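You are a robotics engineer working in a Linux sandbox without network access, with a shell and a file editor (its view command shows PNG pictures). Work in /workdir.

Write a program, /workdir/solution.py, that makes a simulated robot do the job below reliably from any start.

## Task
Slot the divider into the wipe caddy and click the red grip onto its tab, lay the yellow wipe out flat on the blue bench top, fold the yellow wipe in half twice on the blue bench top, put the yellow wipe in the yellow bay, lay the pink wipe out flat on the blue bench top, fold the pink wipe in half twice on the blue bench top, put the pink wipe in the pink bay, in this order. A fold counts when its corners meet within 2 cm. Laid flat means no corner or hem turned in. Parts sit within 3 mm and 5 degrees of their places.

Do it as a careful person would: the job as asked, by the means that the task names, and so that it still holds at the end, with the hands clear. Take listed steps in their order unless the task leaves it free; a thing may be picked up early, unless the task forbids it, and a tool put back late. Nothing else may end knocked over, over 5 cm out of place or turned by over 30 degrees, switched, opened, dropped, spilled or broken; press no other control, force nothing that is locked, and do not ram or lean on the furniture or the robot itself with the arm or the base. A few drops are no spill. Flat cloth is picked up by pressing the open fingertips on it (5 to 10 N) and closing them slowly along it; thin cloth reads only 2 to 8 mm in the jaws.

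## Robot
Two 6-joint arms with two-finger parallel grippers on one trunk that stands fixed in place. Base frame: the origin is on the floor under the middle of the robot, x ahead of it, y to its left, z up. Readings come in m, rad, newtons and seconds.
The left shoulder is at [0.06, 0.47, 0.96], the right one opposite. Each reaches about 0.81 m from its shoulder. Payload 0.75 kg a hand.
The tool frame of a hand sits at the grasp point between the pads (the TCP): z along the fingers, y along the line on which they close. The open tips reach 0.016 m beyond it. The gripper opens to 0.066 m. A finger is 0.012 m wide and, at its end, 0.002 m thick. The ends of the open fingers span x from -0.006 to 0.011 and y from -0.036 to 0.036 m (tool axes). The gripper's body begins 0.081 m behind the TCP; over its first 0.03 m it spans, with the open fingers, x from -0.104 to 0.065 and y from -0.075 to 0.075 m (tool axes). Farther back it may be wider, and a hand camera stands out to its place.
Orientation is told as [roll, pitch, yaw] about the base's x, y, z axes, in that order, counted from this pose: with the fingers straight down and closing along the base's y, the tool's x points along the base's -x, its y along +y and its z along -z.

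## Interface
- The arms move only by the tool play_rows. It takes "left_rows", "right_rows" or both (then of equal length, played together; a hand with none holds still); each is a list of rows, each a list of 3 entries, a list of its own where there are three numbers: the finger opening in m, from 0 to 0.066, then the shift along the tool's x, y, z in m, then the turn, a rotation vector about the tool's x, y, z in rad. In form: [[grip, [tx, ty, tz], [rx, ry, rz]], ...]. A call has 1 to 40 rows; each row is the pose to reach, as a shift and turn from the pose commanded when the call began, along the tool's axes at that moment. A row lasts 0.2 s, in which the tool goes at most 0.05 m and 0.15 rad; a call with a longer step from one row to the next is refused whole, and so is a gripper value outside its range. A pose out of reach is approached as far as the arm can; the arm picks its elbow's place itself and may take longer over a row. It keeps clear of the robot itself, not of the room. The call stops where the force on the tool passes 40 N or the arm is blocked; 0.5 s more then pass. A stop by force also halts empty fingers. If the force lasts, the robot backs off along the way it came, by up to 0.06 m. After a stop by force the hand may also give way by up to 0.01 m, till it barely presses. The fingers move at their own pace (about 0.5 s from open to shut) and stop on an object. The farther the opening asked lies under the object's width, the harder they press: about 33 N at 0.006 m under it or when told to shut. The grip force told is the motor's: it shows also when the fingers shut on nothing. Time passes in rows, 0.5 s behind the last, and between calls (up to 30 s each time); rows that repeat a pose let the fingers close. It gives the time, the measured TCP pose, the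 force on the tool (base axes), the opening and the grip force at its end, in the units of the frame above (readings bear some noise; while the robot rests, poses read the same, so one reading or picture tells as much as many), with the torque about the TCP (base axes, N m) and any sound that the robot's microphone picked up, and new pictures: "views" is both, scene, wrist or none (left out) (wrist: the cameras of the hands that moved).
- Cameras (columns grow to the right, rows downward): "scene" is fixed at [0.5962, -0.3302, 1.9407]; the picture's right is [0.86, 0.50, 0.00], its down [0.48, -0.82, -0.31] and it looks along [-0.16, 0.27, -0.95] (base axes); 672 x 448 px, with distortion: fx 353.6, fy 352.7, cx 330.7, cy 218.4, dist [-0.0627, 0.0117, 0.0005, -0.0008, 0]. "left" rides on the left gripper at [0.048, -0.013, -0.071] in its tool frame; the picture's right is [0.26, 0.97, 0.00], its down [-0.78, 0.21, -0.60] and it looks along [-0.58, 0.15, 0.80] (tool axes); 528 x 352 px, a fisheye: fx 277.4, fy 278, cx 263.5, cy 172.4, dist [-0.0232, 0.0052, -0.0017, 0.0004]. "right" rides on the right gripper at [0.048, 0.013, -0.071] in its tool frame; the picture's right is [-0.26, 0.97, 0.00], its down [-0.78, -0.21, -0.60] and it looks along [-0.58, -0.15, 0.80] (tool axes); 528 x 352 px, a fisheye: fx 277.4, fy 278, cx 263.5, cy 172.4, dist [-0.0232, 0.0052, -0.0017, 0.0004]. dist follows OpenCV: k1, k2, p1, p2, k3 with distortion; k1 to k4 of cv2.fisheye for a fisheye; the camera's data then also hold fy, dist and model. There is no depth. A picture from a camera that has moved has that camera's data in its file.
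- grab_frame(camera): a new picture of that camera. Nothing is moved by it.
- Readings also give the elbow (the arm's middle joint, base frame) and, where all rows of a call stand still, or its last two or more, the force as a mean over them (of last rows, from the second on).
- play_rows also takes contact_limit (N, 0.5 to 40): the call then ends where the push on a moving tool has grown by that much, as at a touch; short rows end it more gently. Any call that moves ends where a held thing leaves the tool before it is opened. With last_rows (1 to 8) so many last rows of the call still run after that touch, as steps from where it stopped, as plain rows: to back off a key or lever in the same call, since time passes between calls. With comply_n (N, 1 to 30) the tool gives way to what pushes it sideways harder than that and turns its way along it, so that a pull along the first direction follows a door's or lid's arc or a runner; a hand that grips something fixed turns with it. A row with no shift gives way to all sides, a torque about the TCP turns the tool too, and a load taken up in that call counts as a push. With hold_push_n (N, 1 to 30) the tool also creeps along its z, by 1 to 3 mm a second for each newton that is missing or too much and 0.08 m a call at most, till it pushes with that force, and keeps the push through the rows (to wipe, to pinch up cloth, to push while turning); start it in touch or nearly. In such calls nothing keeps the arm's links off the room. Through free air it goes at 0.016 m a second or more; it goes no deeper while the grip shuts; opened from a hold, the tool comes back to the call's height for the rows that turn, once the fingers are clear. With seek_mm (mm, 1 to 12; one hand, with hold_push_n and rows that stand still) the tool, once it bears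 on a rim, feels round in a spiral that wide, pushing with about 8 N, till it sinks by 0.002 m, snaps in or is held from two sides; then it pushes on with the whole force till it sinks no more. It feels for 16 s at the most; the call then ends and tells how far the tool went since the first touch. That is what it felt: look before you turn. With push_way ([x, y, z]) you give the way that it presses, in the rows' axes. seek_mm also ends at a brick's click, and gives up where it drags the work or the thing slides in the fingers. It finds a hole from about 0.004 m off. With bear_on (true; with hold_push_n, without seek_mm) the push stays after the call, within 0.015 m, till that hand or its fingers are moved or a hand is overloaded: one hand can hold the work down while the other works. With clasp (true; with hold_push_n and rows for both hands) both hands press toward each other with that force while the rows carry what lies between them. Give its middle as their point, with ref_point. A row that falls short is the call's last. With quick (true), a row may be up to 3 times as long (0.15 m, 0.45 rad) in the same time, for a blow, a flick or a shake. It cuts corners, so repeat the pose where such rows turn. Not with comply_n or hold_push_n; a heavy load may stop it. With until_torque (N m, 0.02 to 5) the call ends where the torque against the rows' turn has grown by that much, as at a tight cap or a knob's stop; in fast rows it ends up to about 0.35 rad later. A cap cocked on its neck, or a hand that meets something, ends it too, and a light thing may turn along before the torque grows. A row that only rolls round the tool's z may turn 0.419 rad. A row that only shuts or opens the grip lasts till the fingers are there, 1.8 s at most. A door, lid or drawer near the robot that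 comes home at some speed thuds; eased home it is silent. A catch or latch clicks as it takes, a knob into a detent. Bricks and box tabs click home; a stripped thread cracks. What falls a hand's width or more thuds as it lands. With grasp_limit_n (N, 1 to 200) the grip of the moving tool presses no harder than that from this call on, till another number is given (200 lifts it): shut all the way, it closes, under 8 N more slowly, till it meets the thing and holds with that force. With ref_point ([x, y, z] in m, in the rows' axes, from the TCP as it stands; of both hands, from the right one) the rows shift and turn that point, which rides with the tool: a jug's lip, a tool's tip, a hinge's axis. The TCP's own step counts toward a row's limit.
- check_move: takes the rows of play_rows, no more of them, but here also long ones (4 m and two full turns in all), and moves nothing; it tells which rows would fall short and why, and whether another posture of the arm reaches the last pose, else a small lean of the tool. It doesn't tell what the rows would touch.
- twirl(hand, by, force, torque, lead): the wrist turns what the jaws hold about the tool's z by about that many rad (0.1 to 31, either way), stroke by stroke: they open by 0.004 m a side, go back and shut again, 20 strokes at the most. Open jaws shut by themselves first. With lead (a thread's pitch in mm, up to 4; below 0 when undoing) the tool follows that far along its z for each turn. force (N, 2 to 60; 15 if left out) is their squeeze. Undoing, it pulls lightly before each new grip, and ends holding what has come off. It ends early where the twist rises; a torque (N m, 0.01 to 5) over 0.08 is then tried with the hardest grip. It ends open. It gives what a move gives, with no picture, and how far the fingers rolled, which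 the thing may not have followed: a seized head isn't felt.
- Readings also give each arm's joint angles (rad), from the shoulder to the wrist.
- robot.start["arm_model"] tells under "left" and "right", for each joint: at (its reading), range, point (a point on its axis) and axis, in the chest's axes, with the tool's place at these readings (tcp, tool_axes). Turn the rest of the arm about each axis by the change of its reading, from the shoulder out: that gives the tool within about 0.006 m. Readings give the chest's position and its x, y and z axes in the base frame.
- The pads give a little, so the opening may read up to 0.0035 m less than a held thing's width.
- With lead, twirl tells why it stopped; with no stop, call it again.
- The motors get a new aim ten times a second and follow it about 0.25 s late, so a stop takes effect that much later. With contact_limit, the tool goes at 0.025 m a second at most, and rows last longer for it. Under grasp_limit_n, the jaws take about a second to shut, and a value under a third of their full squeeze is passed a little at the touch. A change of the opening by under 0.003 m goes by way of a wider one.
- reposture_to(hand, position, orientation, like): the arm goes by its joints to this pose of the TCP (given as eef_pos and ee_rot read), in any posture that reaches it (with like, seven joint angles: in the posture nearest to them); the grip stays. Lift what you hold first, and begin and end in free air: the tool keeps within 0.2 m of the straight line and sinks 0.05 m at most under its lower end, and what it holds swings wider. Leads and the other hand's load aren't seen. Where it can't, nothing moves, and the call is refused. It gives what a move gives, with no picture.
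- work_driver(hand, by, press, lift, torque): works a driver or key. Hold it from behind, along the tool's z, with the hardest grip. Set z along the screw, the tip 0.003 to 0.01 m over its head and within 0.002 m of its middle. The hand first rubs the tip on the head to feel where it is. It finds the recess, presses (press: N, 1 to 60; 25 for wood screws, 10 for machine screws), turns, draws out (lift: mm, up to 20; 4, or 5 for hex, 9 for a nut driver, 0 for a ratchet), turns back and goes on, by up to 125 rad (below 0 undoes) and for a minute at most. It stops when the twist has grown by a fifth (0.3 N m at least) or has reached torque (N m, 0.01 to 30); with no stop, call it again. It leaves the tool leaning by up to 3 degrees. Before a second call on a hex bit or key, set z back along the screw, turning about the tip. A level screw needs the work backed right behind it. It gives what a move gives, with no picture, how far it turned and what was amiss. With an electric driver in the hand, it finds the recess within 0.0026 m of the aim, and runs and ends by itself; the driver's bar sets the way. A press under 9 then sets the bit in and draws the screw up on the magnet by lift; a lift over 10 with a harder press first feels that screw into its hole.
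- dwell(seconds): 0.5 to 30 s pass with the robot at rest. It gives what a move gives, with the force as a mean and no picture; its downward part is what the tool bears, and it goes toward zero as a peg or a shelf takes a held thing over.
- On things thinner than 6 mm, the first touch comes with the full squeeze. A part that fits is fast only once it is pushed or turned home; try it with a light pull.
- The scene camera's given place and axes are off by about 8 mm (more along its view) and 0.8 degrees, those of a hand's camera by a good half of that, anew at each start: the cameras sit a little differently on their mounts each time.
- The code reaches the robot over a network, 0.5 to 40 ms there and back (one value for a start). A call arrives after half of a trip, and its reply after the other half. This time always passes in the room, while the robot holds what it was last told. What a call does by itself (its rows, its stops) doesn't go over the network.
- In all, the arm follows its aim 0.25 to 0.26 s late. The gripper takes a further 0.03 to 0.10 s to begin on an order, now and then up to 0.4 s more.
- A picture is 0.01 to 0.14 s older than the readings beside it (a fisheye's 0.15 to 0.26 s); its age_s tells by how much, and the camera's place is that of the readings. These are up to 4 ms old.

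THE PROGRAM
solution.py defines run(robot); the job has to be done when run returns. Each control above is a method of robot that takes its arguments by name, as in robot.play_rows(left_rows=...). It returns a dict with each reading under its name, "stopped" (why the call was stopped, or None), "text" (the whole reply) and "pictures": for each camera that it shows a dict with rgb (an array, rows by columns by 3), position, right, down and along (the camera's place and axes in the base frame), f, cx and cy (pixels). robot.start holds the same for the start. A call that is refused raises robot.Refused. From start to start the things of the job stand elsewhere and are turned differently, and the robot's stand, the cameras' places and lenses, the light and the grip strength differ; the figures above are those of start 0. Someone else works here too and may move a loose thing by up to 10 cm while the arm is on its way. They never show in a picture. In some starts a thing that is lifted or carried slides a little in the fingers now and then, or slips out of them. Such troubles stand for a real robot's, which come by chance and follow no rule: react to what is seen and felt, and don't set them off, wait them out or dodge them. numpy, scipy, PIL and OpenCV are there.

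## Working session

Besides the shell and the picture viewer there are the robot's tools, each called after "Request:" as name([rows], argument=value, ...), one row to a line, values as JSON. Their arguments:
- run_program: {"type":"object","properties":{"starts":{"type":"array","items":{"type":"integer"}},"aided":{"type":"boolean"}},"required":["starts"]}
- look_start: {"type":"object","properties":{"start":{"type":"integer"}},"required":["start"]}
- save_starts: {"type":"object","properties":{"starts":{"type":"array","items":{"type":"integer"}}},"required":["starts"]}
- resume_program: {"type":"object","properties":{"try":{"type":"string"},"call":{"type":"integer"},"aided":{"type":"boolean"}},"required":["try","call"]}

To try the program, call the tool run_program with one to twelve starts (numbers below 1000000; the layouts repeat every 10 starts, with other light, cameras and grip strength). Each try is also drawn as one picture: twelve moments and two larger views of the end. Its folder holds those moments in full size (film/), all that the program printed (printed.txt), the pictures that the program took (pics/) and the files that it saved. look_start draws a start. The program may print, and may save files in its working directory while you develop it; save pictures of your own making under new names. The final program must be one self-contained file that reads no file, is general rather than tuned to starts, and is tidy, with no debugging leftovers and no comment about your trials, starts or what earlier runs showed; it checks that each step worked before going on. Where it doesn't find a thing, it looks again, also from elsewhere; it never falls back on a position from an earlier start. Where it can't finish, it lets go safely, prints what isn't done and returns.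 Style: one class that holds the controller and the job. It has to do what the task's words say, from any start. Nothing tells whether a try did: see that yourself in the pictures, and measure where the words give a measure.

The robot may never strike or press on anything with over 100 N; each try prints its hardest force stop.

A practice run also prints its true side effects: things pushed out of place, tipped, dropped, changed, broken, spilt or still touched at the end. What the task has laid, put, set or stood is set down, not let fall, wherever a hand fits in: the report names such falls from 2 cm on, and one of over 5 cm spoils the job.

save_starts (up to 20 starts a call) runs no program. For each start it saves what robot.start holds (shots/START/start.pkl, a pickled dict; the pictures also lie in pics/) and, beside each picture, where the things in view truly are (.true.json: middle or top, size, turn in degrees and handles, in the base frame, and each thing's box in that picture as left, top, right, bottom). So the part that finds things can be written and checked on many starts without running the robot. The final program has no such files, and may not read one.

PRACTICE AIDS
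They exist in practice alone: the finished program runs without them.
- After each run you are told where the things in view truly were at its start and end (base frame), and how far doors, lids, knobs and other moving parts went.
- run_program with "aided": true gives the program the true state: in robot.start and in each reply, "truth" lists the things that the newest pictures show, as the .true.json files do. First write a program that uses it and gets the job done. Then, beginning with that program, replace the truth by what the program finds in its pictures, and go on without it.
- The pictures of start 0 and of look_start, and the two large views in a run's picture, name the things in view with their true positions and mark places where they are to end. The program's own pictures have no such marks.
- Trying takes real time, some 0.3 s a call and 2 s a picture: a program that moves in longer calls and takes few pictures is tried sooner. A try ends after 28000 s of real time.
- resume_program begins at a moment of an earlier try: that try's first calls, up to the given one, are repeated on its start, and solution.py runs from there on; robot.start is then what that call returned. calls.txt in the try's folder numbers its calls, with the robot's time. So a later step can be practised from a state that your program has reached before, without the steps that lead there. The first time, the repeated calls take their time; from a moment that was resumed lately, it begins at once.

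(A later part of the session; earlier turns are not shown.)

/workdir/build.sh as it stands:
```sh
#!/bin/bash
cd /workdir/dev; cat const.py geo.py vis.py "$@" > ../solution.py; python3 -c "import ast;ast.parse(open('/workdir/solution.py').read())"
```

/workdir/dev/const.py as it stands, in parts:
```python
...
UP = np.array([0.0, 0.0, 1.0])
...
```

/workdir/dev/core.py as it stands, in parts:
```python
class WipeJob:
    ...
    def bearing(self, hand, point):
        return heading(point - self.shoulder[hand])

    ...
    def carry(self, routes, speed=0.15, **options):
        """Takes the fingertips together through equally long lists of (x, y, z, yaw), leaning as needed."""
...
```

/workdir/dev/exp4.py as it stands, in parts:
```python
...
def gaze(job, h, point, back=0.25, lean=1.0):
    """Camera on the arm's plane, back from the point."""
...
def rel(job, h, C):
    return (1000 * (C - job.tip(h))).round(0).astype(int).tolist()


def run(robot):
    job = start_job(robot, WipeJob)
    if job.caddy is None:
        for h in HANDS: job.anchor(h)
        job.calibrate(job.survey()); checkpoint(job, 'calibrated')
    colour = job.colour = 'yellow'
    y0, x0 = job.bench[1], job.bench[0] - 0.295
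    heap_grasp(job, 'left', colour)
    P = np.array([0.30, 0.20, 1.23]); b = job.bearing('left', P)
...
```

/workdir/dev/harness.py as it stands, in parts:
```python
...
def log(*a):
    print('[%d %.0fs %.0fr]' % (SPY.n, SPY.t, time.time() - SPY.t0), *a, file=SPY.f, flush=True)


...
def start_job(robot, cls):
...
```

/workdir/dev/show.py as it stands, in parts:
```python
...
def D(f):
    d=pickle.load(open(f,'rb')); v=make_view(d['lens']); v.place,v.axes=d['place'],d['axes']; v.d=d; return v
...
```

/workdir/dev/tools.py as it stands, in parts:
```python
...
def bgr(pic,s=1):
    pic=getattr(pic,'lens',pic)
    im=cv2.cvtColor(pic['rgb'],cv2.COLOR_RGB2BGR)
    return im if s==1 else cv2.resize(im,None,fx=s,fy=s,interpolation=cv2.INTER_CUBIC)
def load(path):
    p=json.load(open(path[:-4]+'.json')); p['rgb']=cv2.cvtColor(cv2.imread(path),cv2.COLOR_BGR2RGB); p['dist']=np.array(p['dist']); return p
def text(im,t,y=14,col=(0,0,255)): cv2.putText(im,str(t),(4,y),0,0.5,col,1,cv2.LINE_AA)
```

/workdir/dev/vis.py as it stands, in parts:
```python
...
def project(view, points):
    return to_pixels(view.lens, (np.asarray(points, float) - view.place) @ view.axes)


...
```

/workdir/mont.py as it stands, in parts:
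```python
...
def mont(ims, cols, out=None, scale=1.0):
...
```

Request:
run_program(starts=[0,3,4,5], aided=true)

```text
start 0: the program ran to its end; ended at 157 s after 85 calls; force stops 0; side effects: wp yellow is still touched; picture: runs/020_start0/film.png
truly, at the start (base frame, m): divider middle [0.617, -0.428, 0.779], turned -16.0 degrees; red grip middle [0.433, -0.501, 0.751], turned -13.0 degrees; yellow wipe middle [0.337, 0.4, 0.765], its own corners [[0.321, 0.513, 0.741], [0.325, 0.408, 0.745], [0.435, 0.328, 0.754], [0.25, 0.416, 0.775]], 28% lying open; blue bench top top [0.51, 0.05, 0.74], turned -90.0 degrees; yellow bay top [0.355, -0.25, 0.744], turned -90.0 degrees; pink wipe middle [0.569, 0.405, 0.762], its own corners [[0.605, 0.476, 0.745], [0.536, 0.43, 0.745], [0.515, 0.291, 0.777], [0.682, 0.417, 0.745]], 27% lying open; pink bay top [0.555, -0.25, 0.744], turned -90.0 degrees; white wash tray middle [0.346, 0.354, 0.752], turned -92.0 degrees; divider rest middle [0.617, -0.428, 0.752], turned -16.0 degrees
truly, at the end (base frame, m): divider middle [0.617, -0.428, 0.779], turned -16.0 degrees; red grip middle [0.433, -0.501, 0.751], turned -13.0 degrees; yellow wipe middle [0.304, 0.199, 1.035], its own corners [[0.229, 0.263, 0.984], [0.301, 0.199, 1.229], [0.259, 0.24, 1.059], [0.325, 0.157, 0.841]], 15% lying open; blue bench top top [0.51, 0.05, 0.74], turned -90.0 degrees; yellow bay top [0.355, -0.25, 0.744], turned -90.0 degrees; pink wipe middle [0.569, 0.405, 0.762], its own corners [[0.605, 0.476, 0.745], [0.536, 0.43, 0.745], [0.515, 0.291, 0.777], [0.682, 0.417, 0.745]], 27% lying open; pink bay top [0.555, -0.25, 0.744], turned -90.0 degrees; wipe caddy middle [0.455, -0.25, 0.76], turned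 -90.0 degrees

start 3: the program ran to its end; ended at 151 s after 85 calls; force stops 0; side effects: wp yellow is still touched; picture: runs/020_start3/film.png
truly, at the start (base frame, m): divider middle [0.585, -0.442, 0.779], turned 3.0 degrees; red grip middle [0.467, -0.509, 0.751], turned -137.0 degrees; yellow wipe middle [0.337, 0.394, 0.761], its own corners [[0.308, 0.498, 0.745], [0.342, 0.421, 0.745], [0.436, 0.345, 0.774], [0.25, 0.382, 0.745]], 28% lying open; blue bench top top [0.51, 0.05, 0.74], turned -90.0 degrees; yellow bay top [0.355, -0.25, 0.744], turned -90.0 degrees; pink wipe middle [0.569, 0.413, 0.765], its own corners [[0.592, 0.491, 0.742], [0.534, 0.413, 0.741], [0.508, 0.288, 0.745], [0.679, 0.44, 0.755]], 29% lying open; pink bay top [0.555, -0.25, 0.744], turned -90.0 degrees; white wash tray middle [0.34, 0.378, 0.752], turned -99.0 degrees; wipe caddy middle [0.455, -0.25, 0.76], turned -90.0 degrees; black wash tray middle [0.593, 0.298, 0.752], turned -84.0 degrees
truly, at the end (base frame, m): divider middle [0.585, -0.442, 0.779], turned 3.0 degrees; red grip middle [0.467, -0.509, 0.751], turned -137.0 degrees; yellow wipe middle [0.297, 0.199, 1.055], its own corners [[0.304, 0.222, 0.991], [0.317, 0.228, 1.198], [0.286, 0.203, 0.969], [0.252, 0.167, 0.868]], 16% lying open; blue bench top top [0.51, 0.05, 0.74], turned -90.0 degrees; yellow bay top [0.355, -0.25, 0.744], turned -90.0 degrees; pink wipe middle [0.569, 0.413, 0.765], its own corners [[0.592, 0.491, 0.742], [0.534, 0.413, 0.741], [0.508, 0.288, 0.745], [0.679, 0.44, 0.755]], 29% lying open; pink bay top [0.555, -0.25, 0.744], turned -90.0 degrees; wipe caddy middle [0.455, -0.25, 0.76], turned -90.0 degrees

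start 4: the program ran to its end; ended at 159 s after 85 calls; force stops 0; side effects: wp yellow is still touched; picture: runs/020_start4/film.png
truly, at the start (base frame, m): divider middle [0.583, -0.476, 0.779], turned 24.0 degrees; red grip middle [0.46, -0.543, 0.751], turned 81.0 degrees; yellow wipe middle [0.291, 0.361, 0.766], its own corners [[0.277, 0.479, 0.746], [0.281, 0.367, 0.745], [0.388, 0.265, 0.748], [0.232, 0.394, 0.745]], 19% lying open; blue bench top top [0.46, 0.0, 0.74], turned -90.0 degrees; yellow bay top [0.305, -0.3, 0.744], turned -90.0 degrees; pink wipe middle [0.518, 0.361, 0.763], its own corners [[0.546, 0.45, 0.747], [0.479, 0.368, 0.745], [0.459, 0.247, 0.767], [0.62, 0.361, 0.752]], 26% lying open; pink bay top [0.505, -0.3, 0.744], turned -90.0 degrees; wipe caddy middle [0.405, -0.3, 0.76], turned -90.0 degrees; black wash tray middle [0.54, 0.304, 0.752], turned -78.0 degrees; white wash tray middle [0.296, 0.408, 0.752], turned -92.0 degrees; divider rest middle [0.583, -0.476, 0.752], turned 24.0 degrees
truly, at the end (base frame, m): divider middle [0.583, -0.476, 0.779], turned 24.0 degrees; red grip middle [0.46, -0.543, 0.751], turned 81.0 degrees; yellow wipe middle [0.294, 0.197, 1.035], its own corners [[0.362, 0.193, 0.971], [0.301, 0.203, 1.232], [0.279, 0.223, 0.981], [0.328, 0.166, 0.846]], 15% lying open; blue bench top top [0.46, 0.0, 0.74], turned -90.0 degrees; yellow bay top [0.305, -0.3, 0.744], turned -90.0 degrees; pink wipe middle [0.518, 0.361, 0.763], its own corners [[0.546, 0.45, 0.747], [0.479, 0.368, 0.745], [0.459, 0.247, 0.767], [0.62, 0.361, 0.752]], 26% lying open; pink bay top [0.505, -0.3, 0.744], turned -90.0 degrees; wipe caddy middle [0.405, -0.3, 0.76], turned -90.0 degrees

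start 5: the program ran to its end; ended at 152 s after 85 calls; force stops 0; side effects: wp yellow is still touched; picture: runs/020_start5/film.png
truly, at the start (base frame, m): divider middle [0.63, -0.44, 0.779], turned 34.0 degrees; red grip middle [0.361, -0.435, 0.751], turned 133.0 degrees; yellow wipe middle [0.391, 0.406, 0.762], its own corners [[0.371, 0.518, 0.746], [0.389, 0.42, 0.745], [0.492, 0.326, 0.758], [0.316, 0.428, 0.752]], 20% lying open; blue bench top top [0.56, 0.05, 0.74], turned -90.0 degrees; yellow bay top [0.405, -0.25, 0.744], turned -90.0 degrees; pink wipe middle [0.609, 0.416, 0.765], its own corners [[0.639, 0.484, 0.742], [0.581, 0.417, 0.741], [0.596, 0.285, 0.742], [0.723, 0.435, 0.743]], 25% lying open; pink bay top [0.605, -0.25, 0.744], turned -90.0 degrees; white wash tray middle [0.404, 0.373, 0.752], turned -93.0 degrees; black wash tray middle [0.715, 0.304, 0.752], turned -81.0 degrees
truly, at the end (base frame, m): divider middle [0.63, -0.44, 0.779], turned 34.0 degrees; red grip middle [0.361, -0.435, 0.751], turned 133.0 degrees; yellow wipe middle [0.304, 0.204, 1.032], its own corners [[0.378, 0.289, 0.984], [0.301, 0.205, 1.235], [0.309, 0.232, 0.972], [0.338, 0.153, 0.843]], 15% lying open; blue bench top top [0.56, 0.05, 0.74], turned -90.0 degrees; yellow bay top [0.405, -0.25, 0.744], turned -90.0 degrees; pink wipe middle [0.609, 0.416, 0.765], its own corners [[0.639, 0.484, 0.742], [0.581, 0.417, 0.741], [0.596, 0.285, 0.742], [0.723, 0.435, 0.743]], 25% lying open; pink bay top [0.605, -0.25, 0.744], turned -90.0 degrees
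```

```bash
cd /workdir; for s in 0 3 4 5; do echo == $s; grep -v "\] yellow" runs/020_start$s/log.txt; done; ls runs/020_start0/dbg; cat > dev/multi.py <<'E'
import sys; sys.path.insert(0,'/workdir/dev')
from show import *
# multi.py cols scale cam first[-last] runs... ; rows = runs
cols,scale,cam=int(sys.argv[1]),float(sys.argv[2]),sys.argv[3]
a,b=(sys.argv[4].split('-')+['99999'])[:2]
ims=[]
for run in sys.argv[5:]:
    for f in sorted(glob.glob('/workdir/runs/%s/dbg/*.pkl'%run),key=lambda f:int(f.split('/')[-1].split('_')[0])):
        n,c=f.split('/')[-1][:-4].split('_',1)
        if c not in cam.split(',') or not int(a)<=int(n)<=int(b): continue
        v=D(f); im=bgr(v).copy()
        if os.environ.get('T'):
            for col in os.environ['T'].split(','):
                t=v.d['truth'].get(col+' wipe')
                for k,p in enumerate(t['own_corners']): cv2.circle(im,tuple(np.int32(project(v,np.array(p))).tolist()),6,[(0,0,255),(0,255,0),(255,0,0),(255,255,255)][k],1)
        if os.environ.get('C'):
            x0,x1,y0,y1=map(int,os.environ['C'].split(',')); im=im[y0:y1,x0:x1].copy()
        if os.environ.get('F'): im=im[::-1,::-1].copy()
        text(im,run.split('start')[1]+':'+n); ims.append(im)
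mont(ims,cols,'/workdir/v/m.png',scale)
E
C=130,400,0,352 F=1 T=yellow python3 dev/multi.py 6 0.9 right 30 020_start{0,3,4,5}
```

```text
== 0
[24 48s 38r] CHECKPOINT calibrated
[29 57s 52r] heap 0.0031
[31 61s 64r] rel [[-22, 43, -204], [21, -13, -240], [12, -71, -124], [-60, 35, -67]]
[33 62s 67r] rel [[-21, 41, -205], [14, -27, -239], [18, -68, -125], [-61, 36, -67]]
[35 63s 71r] rel [[-17, 46, -204], [12, -15, -239], [13, -67, -126], [-61, 35, -66]]
[37 64s 75r] rel [[-20, 46, -204], [17, -16, -239], [12, -68, -125], [-61, 35, -66]]
[39 65s 78r] rel [[-19, 45, -204], [15, -19, -239], [13, -68, -125], [-61, 35, -66]]
[41 66s 81r] rel [[-18, 45, -204], [14, -18, -239], [13, -67, -125], [-61, 35, -66]]
[55 103s 146r] CHECKPOINT strip
[63 121s 168r] catch left in 0.025 gap 0.007 tilt 0.07: err [-0.1  0.2 -0.3] real tilt 0.072 lean 0.07 F [-5.5, 8.4, 14.1] open 0.002 0.002
[69 135s 194r] spin 0 [[-41, 82, -254], [-1, -1, 2], [-43, -35, -163], [62, -7, -383]]
[73 140s 203r] spin 0.8 [[-96, 20, -254], [-3, -2, 0], [-7, -59, -168], [37, 44, -386]]
[77 145s 211r] spin 1.6 [[-70, -92, -247], [-2, -4, 0], [38, -48, -172], [-30, 48, -387]]
[81 152s 221r] spin -0.8 [[-92, 35, -249], [-3, 2, 3], [-51, 23, -160], [28, -37, -385]]
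[85 157s 229r] spin -1.6 [[-71, 63, -246], [1, -1, -1], [-41, 39, -171], [25, -43, -389]]
[85 157s 229r] CHECKPOINT hanging
== 3
[24 49s 39r] CHECKPOINT calibrated
[29 57s 54r] heap 0.0022
[31 62s 66r] rel [[72, 16, -193], [-40, -13, -179], [83, -22, -61], [-36, 13, -91]]
[33 63s 69r] rel [[76, 29, -190], [-33, -4, -182], [83, -21, -61], [-35, 10, -91]]
[35 64s 71r] rel [[75, 21, -191], [-37, -9, -181], [83, -22, -61], [-35, 11, -91]]
[37 65s 73r] rel [[73, 24, -192], [-37, -8, -181], [83, -22, -61], [-35, 11, -91]]
[39 66s 76r] rel [[75, 25, -191], [-35, -7, -181], [83, -23, -61], [-35, 10, -91]]
[41 67s 78r] rel [[75, 24, -191], [-36, -7, -181], [83, -22, -61], [-35, 10, -91]]
[55 104s 124r] CHECKPOINT strip
[63 116s 140r] catch left in 0.025 gap 0.007 tilt 0.07: err [-0.7 -1.4  2.2] real tilt 0.076 lean 0.08 F [-4.5, 5.7, 14.3] open 0.0059 0.002
[69 130s 164r] spin 0 [[-17, 1, -241], [-23, 12, -39], [1, -10, -262], [44, -43, -363]]
[73 134s 172r] spin 0.8 [[-6, -21, -241], [-27, -18, -32], [11, -5, -261], [55, 23, -363]]
[77 139s 180r] spin 1.6 [[16, -28, -240], [-7, -35, -27], [12, 7, -262], [13, 61, -363]]
[81 146s 194r] spin -0.8 [[-9, 18, -239], [-7, 28, -35], [-8, -8, -261], [-9, -59, -361]]
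[85 151s 202r] spin -1.6 [[4, 22, -239], [17, 28, -32], [-14, 3, -261], [-48, -33, -362]]
[85 151s 202r] CHECKPOINT hanging
== 4
[24 49s 39r] CHECKPOINT calibrated
[29 57s 54r] heap 0.0047
[31 61s 64r] rel [[24, 63, -138], [-17, -37, -196], [68, -24, -55], [-15, 66, -18]]
[33 62s 66r] rel [[25, 63, -137], [-14, -33, -196], [68, -22, -55], [-15, 66, -18]]
[35 63s 69r] rel [[24, 63, -137], [-13, -34, -196], [68, -22, -55], [-15, 65, -18]]
[37 64s 71r] rel [[26, 64, -137], [-12, -33, -197], [68, -22, -55], [-15, 65, -18]]
[39 65s 73r] rel [[26, 64, -137], [-14, -32, -196], [68, -23, -55], [-15, 65, -18]]
[41 66s 76r] rel [[25, 63, -137], [-13, -34, -196], [68, -22, -54], [-15, 65, -18]]
[55 110s 135r] CHECKPOINT strip
[63 123s 149r] catch left in 0.025 gap 0.007 tilt 0.07: err [-2.   0.4  0.4] real tilt 0.068 lean 0.07 F [-4.1, 10.8, 14.7] open 0.0019 0.0019
[69 137s 174r] spin 0 [[-1, 47, -266], [3, 1, 3], [-12, -26, -240], [46, 37, -376]]
[73 142s 182r] spin 0.8 [[-34, 33, -265], [2, 2, 3], [11, -24, -244], [0, 55, -378]]
[77 147s 191r] spin 1.6 [[-48, 7, -261], [3, 4, 3], [33, -6, -252], [-27, 9, -384]]
[81 154s 202r] spin -0.8 [[37, 36, -264], [0, 4, 5], [-19, -1, -243], [64, -14, -375]]
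[85 159s 211r] spin -1.6 [[62, -6, -259], [1, 3, 2], [-20, 23, -249], [28, -34, -384]]
[85 159s 211r] CHECKPOINT hanging
== 5
[24 48s 39r] CHECKPOINT calibrated
[29 57s 55r] heap 0.0029
[31 61s 67r] rel [[4, 6, -179], [-9, -17, -222], [31, 22, -130], [-55, 48, -49]]
[33 62s 69r] rel [[1, 5, -179], [-21, -16, -222], [32, 21, -130], [-55, 49, -49]]
[35 64s 71r] rel [[2, 6, -179], [-18, -16, -222], [32, 21, -130], [-55, 49, -49]]
[37 64s 74r] rel [[2, 6, -179], [-17, -16, -222], [32, 22, -130], [-55, 49, -49]]
[39 66s 76r] rel [[2, 6, -179], [-17, -16, -222], [32, 21, -130], [-55, 48, -49]]
[41 67s 78r] rel [[2, 5, -179], [-17, -16, -222], [32, 21, -130], [-55, 48, -49]]
[55 103s 125r] CHECKPOINT strip
[63 116s 140r] catch left in 0.025 gap 0.007 tilt 0.07: err [-1.6 -0.1 -0.5] real tilt 0.071 lean 0.07 F [-2.8, 4.6, 13.4] open 0.0018 0.0018
[69 130s 164r] spin 0 [[-73, 77, -257], [-1, 4, 5], [-20, 9, -246], [71, 4, -383]]
[73 135s 172r] spin 0.8 [[-112, -18, -252], [0, 4, 5], [-23, -16, -250], [33, 61, -386]]
[77 140s 180r] spin 1.6 [[-48, -101, -247], [0, 4, 5], [7, -31, -256], [-49, 45, -387]]
[81 147s 192r] spin -0.8 [[-13, 116, -251], [-1, 5, 6], [-6, 28, -252], [56, -29, -385]]
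[85 152s 200r] spin -1.6 [[78, 89, -246], [1, 5, 5], [9, 32, -258], [38, -47, -387]]
[85 152s 200r] CHECKPOINT hanging
004_scene.pkl
006_right.pkl
008_right.pkl
010_right.pkl
012_right.pkl
014_right.pkl
017_left.pkl
019_left.pkl
021_left.pkl
023_left.pkl
025_scene.pkl
031_scene.pkl
033_scene.pkl
035_scene.pkl
037_scene.pkl
039_scene.pkl
041_scene.pkl
044_right.pkl
046_scene.pkl
052_scene.pkl
054_left.pkl
056_scene.pkl
061_left.pkl
064_left.pkl
068_right.pkl
069_scene.pkl
072_right.pkl
073_scene.pkl
076_right.pkl
077_scene.pkl
080_right.pkl
081_scene.pkl
084_right.pkl
085_scene.pkl
```

View /workdir/v/m.png

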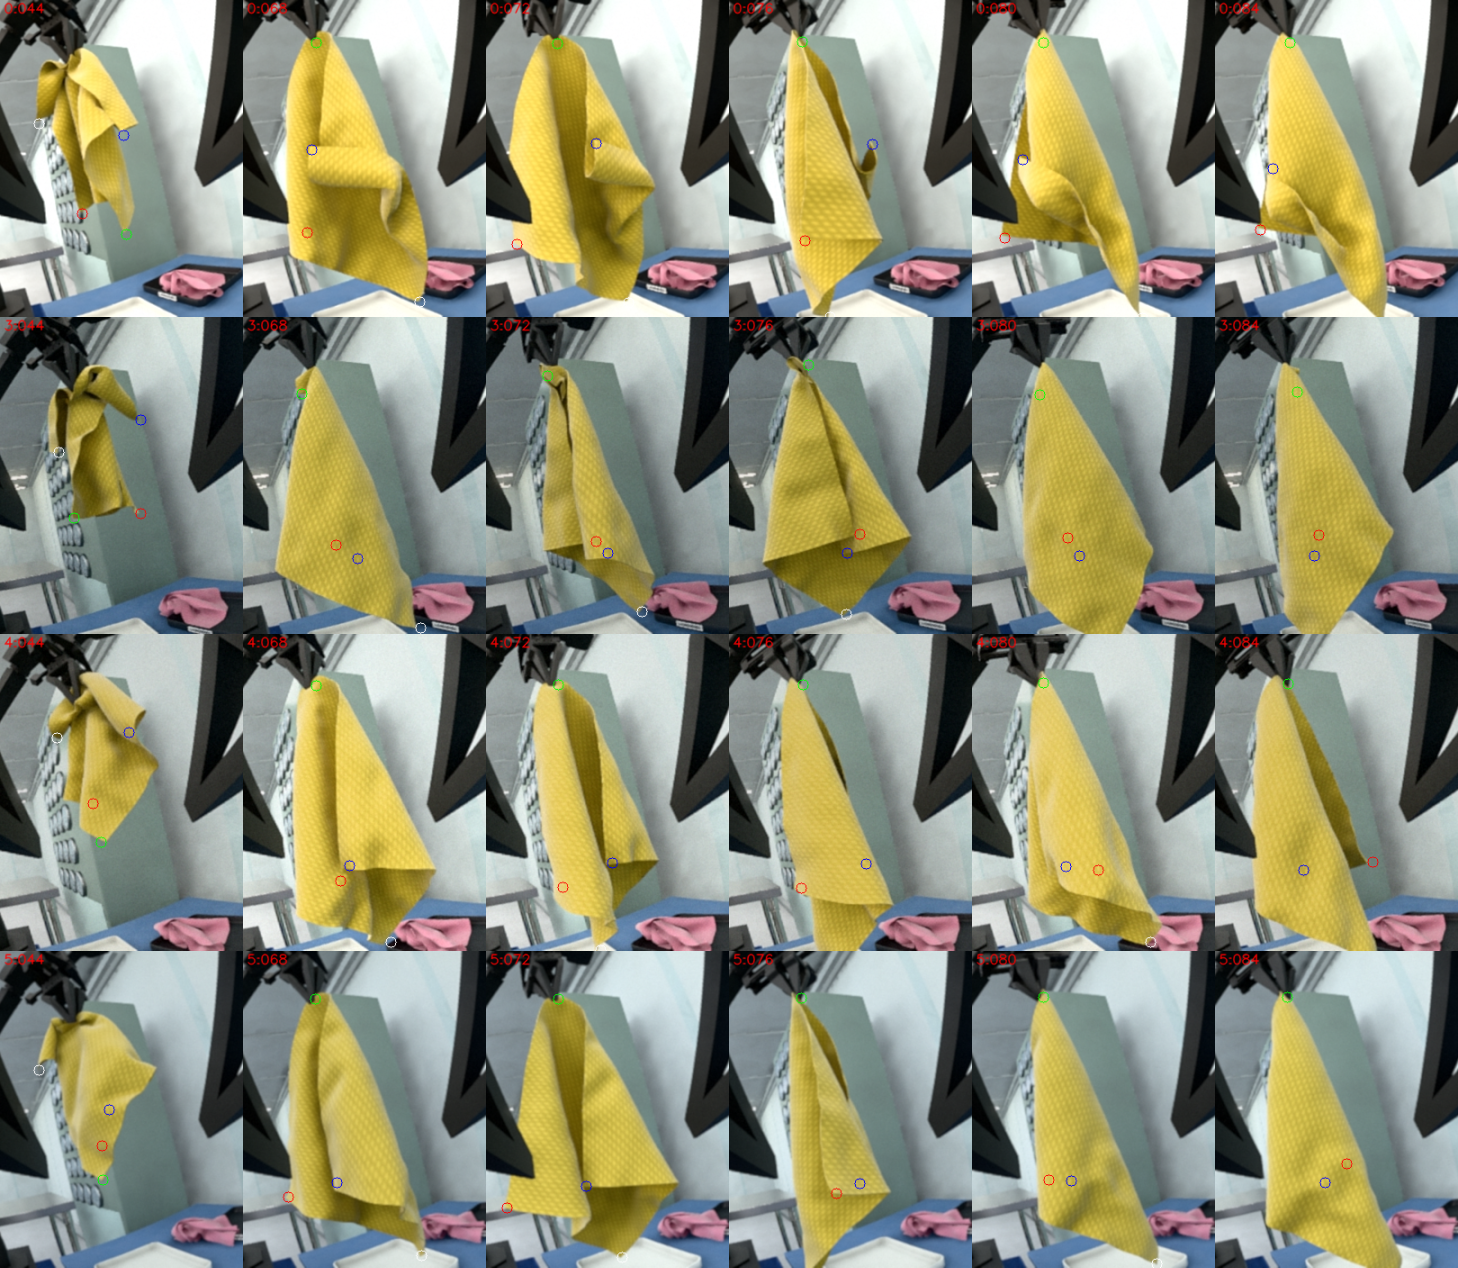

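```bash
cd /workdir; T=yellow python3 dev/multi.py 4 0.7 left 50-70 020_start{0,3,4,5}; python3 - <<'E'
import cv2
im=cv2.imread('/workdir/v/m.png'); print(im.shape)
E
```

```text
(738, 1480, 3)
```

View /workdir/v/m.png

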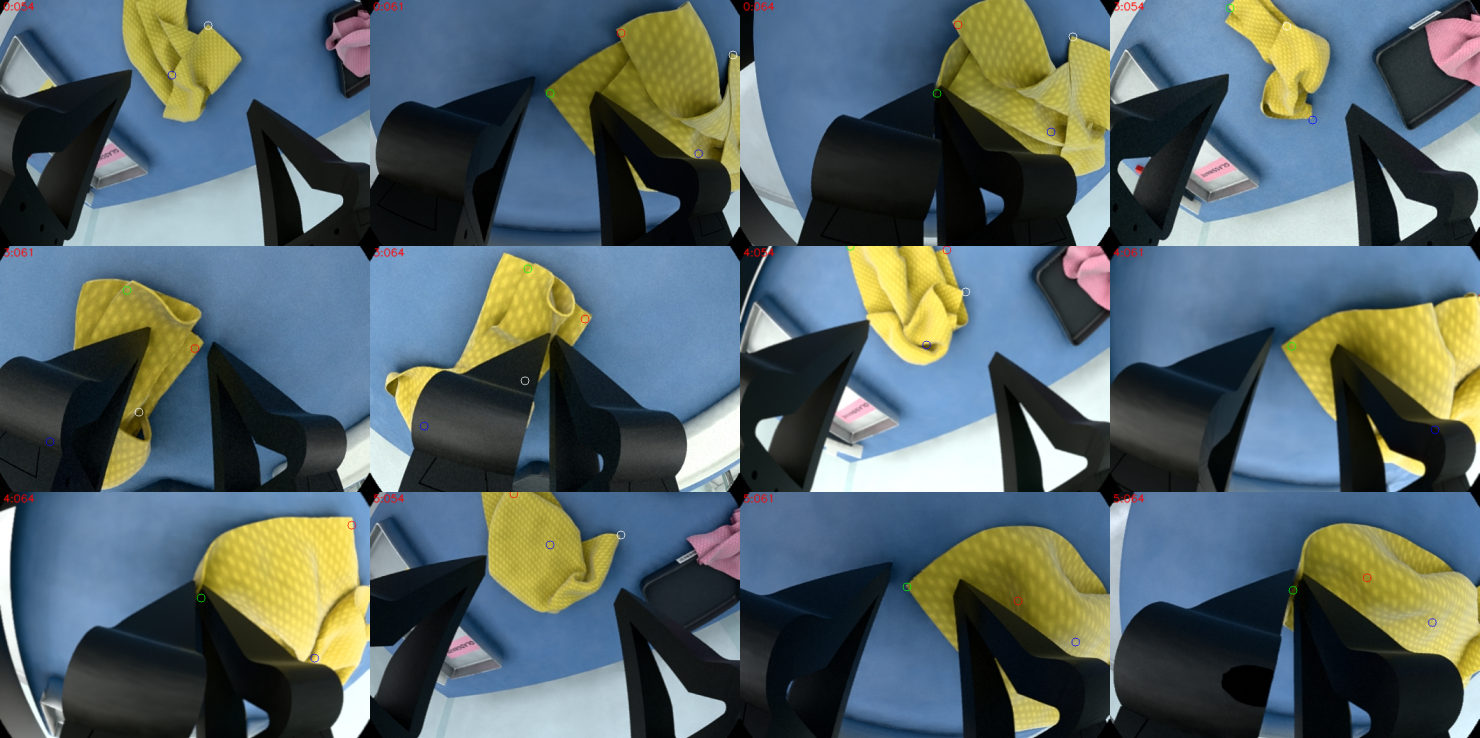

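```bash
cd /workdir; python3 - <<'E'
s=open('dev/exp4.py').read()
i=s.index('def run(robot)')
open('dev/expb.py','a').write(s[:i])
open('dev/exp4.py','w').write('\n\n'+s[i:])
E
cat > dev/exp5.py <<'E'


def run(robot):
    job = start_job(robot, WipeJob)
    colour = job.colour = 'yellow'
    P = np.array([0.33, 0.10, 1.15]); b = job.bearing('left', P); br = job.bearing('right', P)
    for spin in (br - np.pi / 2, br - np.pi / 4, br - 0.1, br - np.pi + 0.1):
        job.carry({'left': [np.r_[P, spin]]}, hold=4)
        gaze(job, 'right', P - 0.01 * UP, 0.17, 1.1)
        log('spin', spin, rel(job, 'left', np.array(SPY.truth['yellow wipe']['own_corners'])))
E
./build.sh core.py cloth.py harness.py expb.py exp5.py; echo runs/020_start5/ck_85.pkl | sed 's|^|/workdir/|' > resume.txt
```

```text
(no output)
```

Request:
resume_program(try="020_start5", call=85, aided=true)

```text
start 5: the program ran to its end; ended at 174 s after 12 calls; force stops 0; side effects: wp yellow is still touched; picture: runs/021_start5/film.png
truly, at the start (base frame, m): divider middle [0.63, -0.44, 0.779], turned 34.0 degrees; red grip middle [0.361, -0.435, 0.751], turned 133.0 degrees; yellow wipe middle [0.391, 0.406, 0.762], its own corners [[0.371, 0.518, 0.746], [0.389, 0.42, 0.745], [0.492, 0.326, 0.758], [0.316, 0.428, 0.752]], 20% lying open; blue bench top top [0.56, 0.05, 0.74], turned -90.0 degrees; yellow bay top [0.405, -0.25, 0.744], turned -90.0 degrees; pink wipe middle [0.609, 0.416, 0.765], its own corners [[0.639, 0.484, 0.742], [0.581, 0.417, 0.741], [0.596, 0.285, 0.742], [0.723, 0.435, 0.743]], 25% lying open; pink bay top [0.605, -0.25, 0.744], turned -90.0 degrees; white wash tray middle [0.404, 0.373, 0.752], turned -93.0 degrees; black wash tray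 middle [0.715, 0.304, 0.752], turned -81.0 degrees
truly, at the end (base frame, m): divider middle [0.63, -0.44, 0.779], turned 34.0 degrees; red grip middle [0.361, -0.435, 0.751], turned 133.0 degrees; yellow wipe middle [0.334, 0.096, 0.95], its own corners [[0.352, 0.21, 0.898], [0.333, 0.101, 1.153], [0.323, 0.128, 0.894], [0.387, 0.061, 0.761]], 15% lying open; blue bench top top [0.56, 0.05, 0.74], turned -90.0 degrees; yellow bay top [0.405, -0.25, 0.744], turned -90.0 degrees; pink wipe middle [0.609, 0.416, 0.765], its own corners [[0.639, 0.484, 0.742], [0.581, 0.417, 0.741], [0.596, 0.285, 0.742], [0.723, 0.435, 0.743]], 25% lying open; pink bay top [0.605, -0.25, 0.744], turned -90.0 degrees
```

```bash
cd /workdir; cat runs/021_start5/log.txt; C=170,350,0,180 F=1 T=yellow python3 dev/multi.py 4 2 right 30 021_start5
```

```text
[88 159s 11r] spin -0.4425175013354534 [[-108, 27, -252], [2, 1, 5], [-25, -5, -253], [52, 41, -388]]
[91 162s 17r] spin 0.34288066206199486 [[-83, -60, -252], [3, 0, 5], [-5, -34, -257], [-18, 57, -388]]
[94 166s 23r] spin 1.028278825459443 [[-16, -113, -246], [3, 1, 5], [21, -31, -260], [-60, 18, -387]]
[97 174s 35r] spin -1.9133138281303501 [[22, 110, -252], [3, 1, 3], [-7, 28, -256], [57, -39, -389]]
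```

View /workdir/v/m.png

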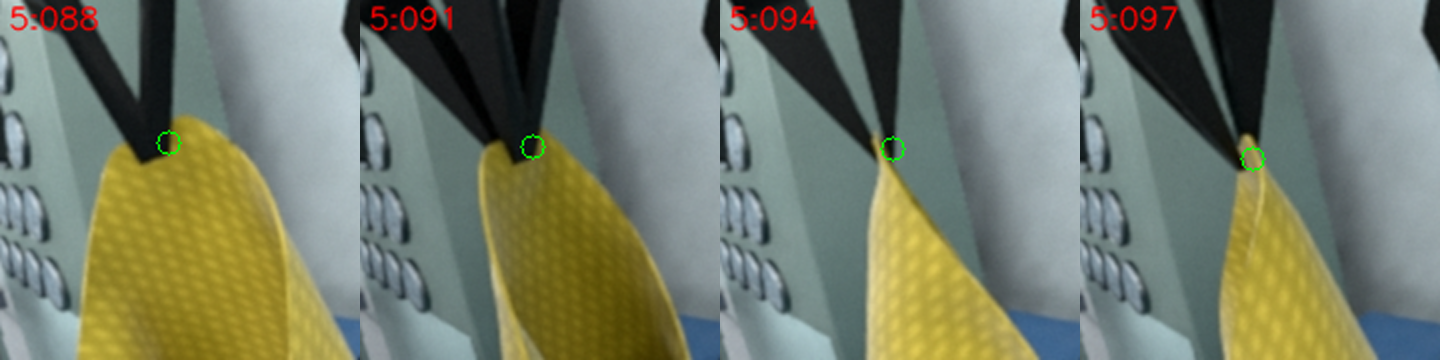

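```bash
cd /workdir; python3 - <<'E'
import json,glob
import numpy as np
for L in range(10):
    T={}
    for s in range(L,40,10):
        for f in glob.glob('shots/%d/pics/*.true.json'%s):
            t=json.load(open(f))
            for x in (t if isinstance(t,list) else t.get('things',t)): T.setdefault(x['name'],[]).append(x)
    g=lambda n,k: T[n][0][k] if n in T else None
    print(L,'bench',g('blue bench top','top')[:2],'white',g('white wash tray','centre'),g('white wash tray','yaw'),'black',g('black wash tray','centre'),g('black wash tray','yaw'),'yel',g('yellow wipe','centre')[:2],'pink',g('pink wipe','centre')[:2], 'var', [len({tuple(x['centre']) for x in T[n]}) for n in ('divider','red grip','yellow wipe','white wash tray') if n in T])
E
```

```text
0 bench [0.51, 0.05] white [0.346, 0.354, 0.752] -92.0 black [0.596, 0.422, 0.752] -85.0 yel [0.337, 0.4] pink [0.569, 0.405] var [1, 1, 1, 1]
1 bench [0.51, 0.05] white [0.343, 0.409, 0.752] -81.0 black [0.498, 0.059, 0.752] -142.0 yel [0.339, 0.402] pink [0.567, 0.41] var [2, 1, 1, 1]
2 bench [0.56, 0.1] white [0.399, 0.481, 0.752] -102.0 black [0.465, 0.099, 0.752] -10.0 yel [0.394, 0.458] pink [0.617, 0.46] var [1, 1, 1, 1]
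3 bench [0.51, 0.05] white [0.34, 0.378, 0.752] -99.0 black [0.593, 0.298, 0.752] -84.0 yel [0.337, 0.394] pink [0.569, 0.413] var [1, 1, 1, 1]
4 bench [0.46, 0.0] white [0.296, 0.408, 0.752] -92.0 black [0.54, 0.304, 0.752] -78.0 yel [0.291, 0.361] pink [0.518, 0.361] var [1, 1, 1, 1]
5 bench [0.56, 0.05] white [0.404, 0.373, 0.752] -93.0 black [0.715, 0.304, 0.752] -81.0 yel [0.391, 0.406] pink [0.609, 0.416] var [1, 1, 1, 1]
6 bench [0.51, 0.05] white [0.351, 0.427, 0.752] -88.0 black [0.58, 0.304, 0.752] -91.0 yel [0.336, 0.403] pink [0.574, 0.422] var [1, 1, 1, 1]
7 bench [0.51, 0.05] white [0.35, 0.426, 0.752] -85.0 black [0.67, 0.303, 0.752] -83.0 yel [0.341, 0.409] pink [0.558, 0.413] var [1, 1, 1, 1]
8 bench [0.56, 0.15] white [0.4, 0.545, 0.752] -90.0 black [0.637, 0.432, 0.752] -96.0 yel [0.387, 0.505] pink [0.625, 0.506] var [1, 1, 1, 1]
9 bench [0.51, 0.05] white [0.353, 0.472, 0.752] -75.0 black [0.643, 0.042, 0.752] 163.0 yel [0.336, 0.404] pink [0.567, 0.41] var [1, 1, 1, 1]
```

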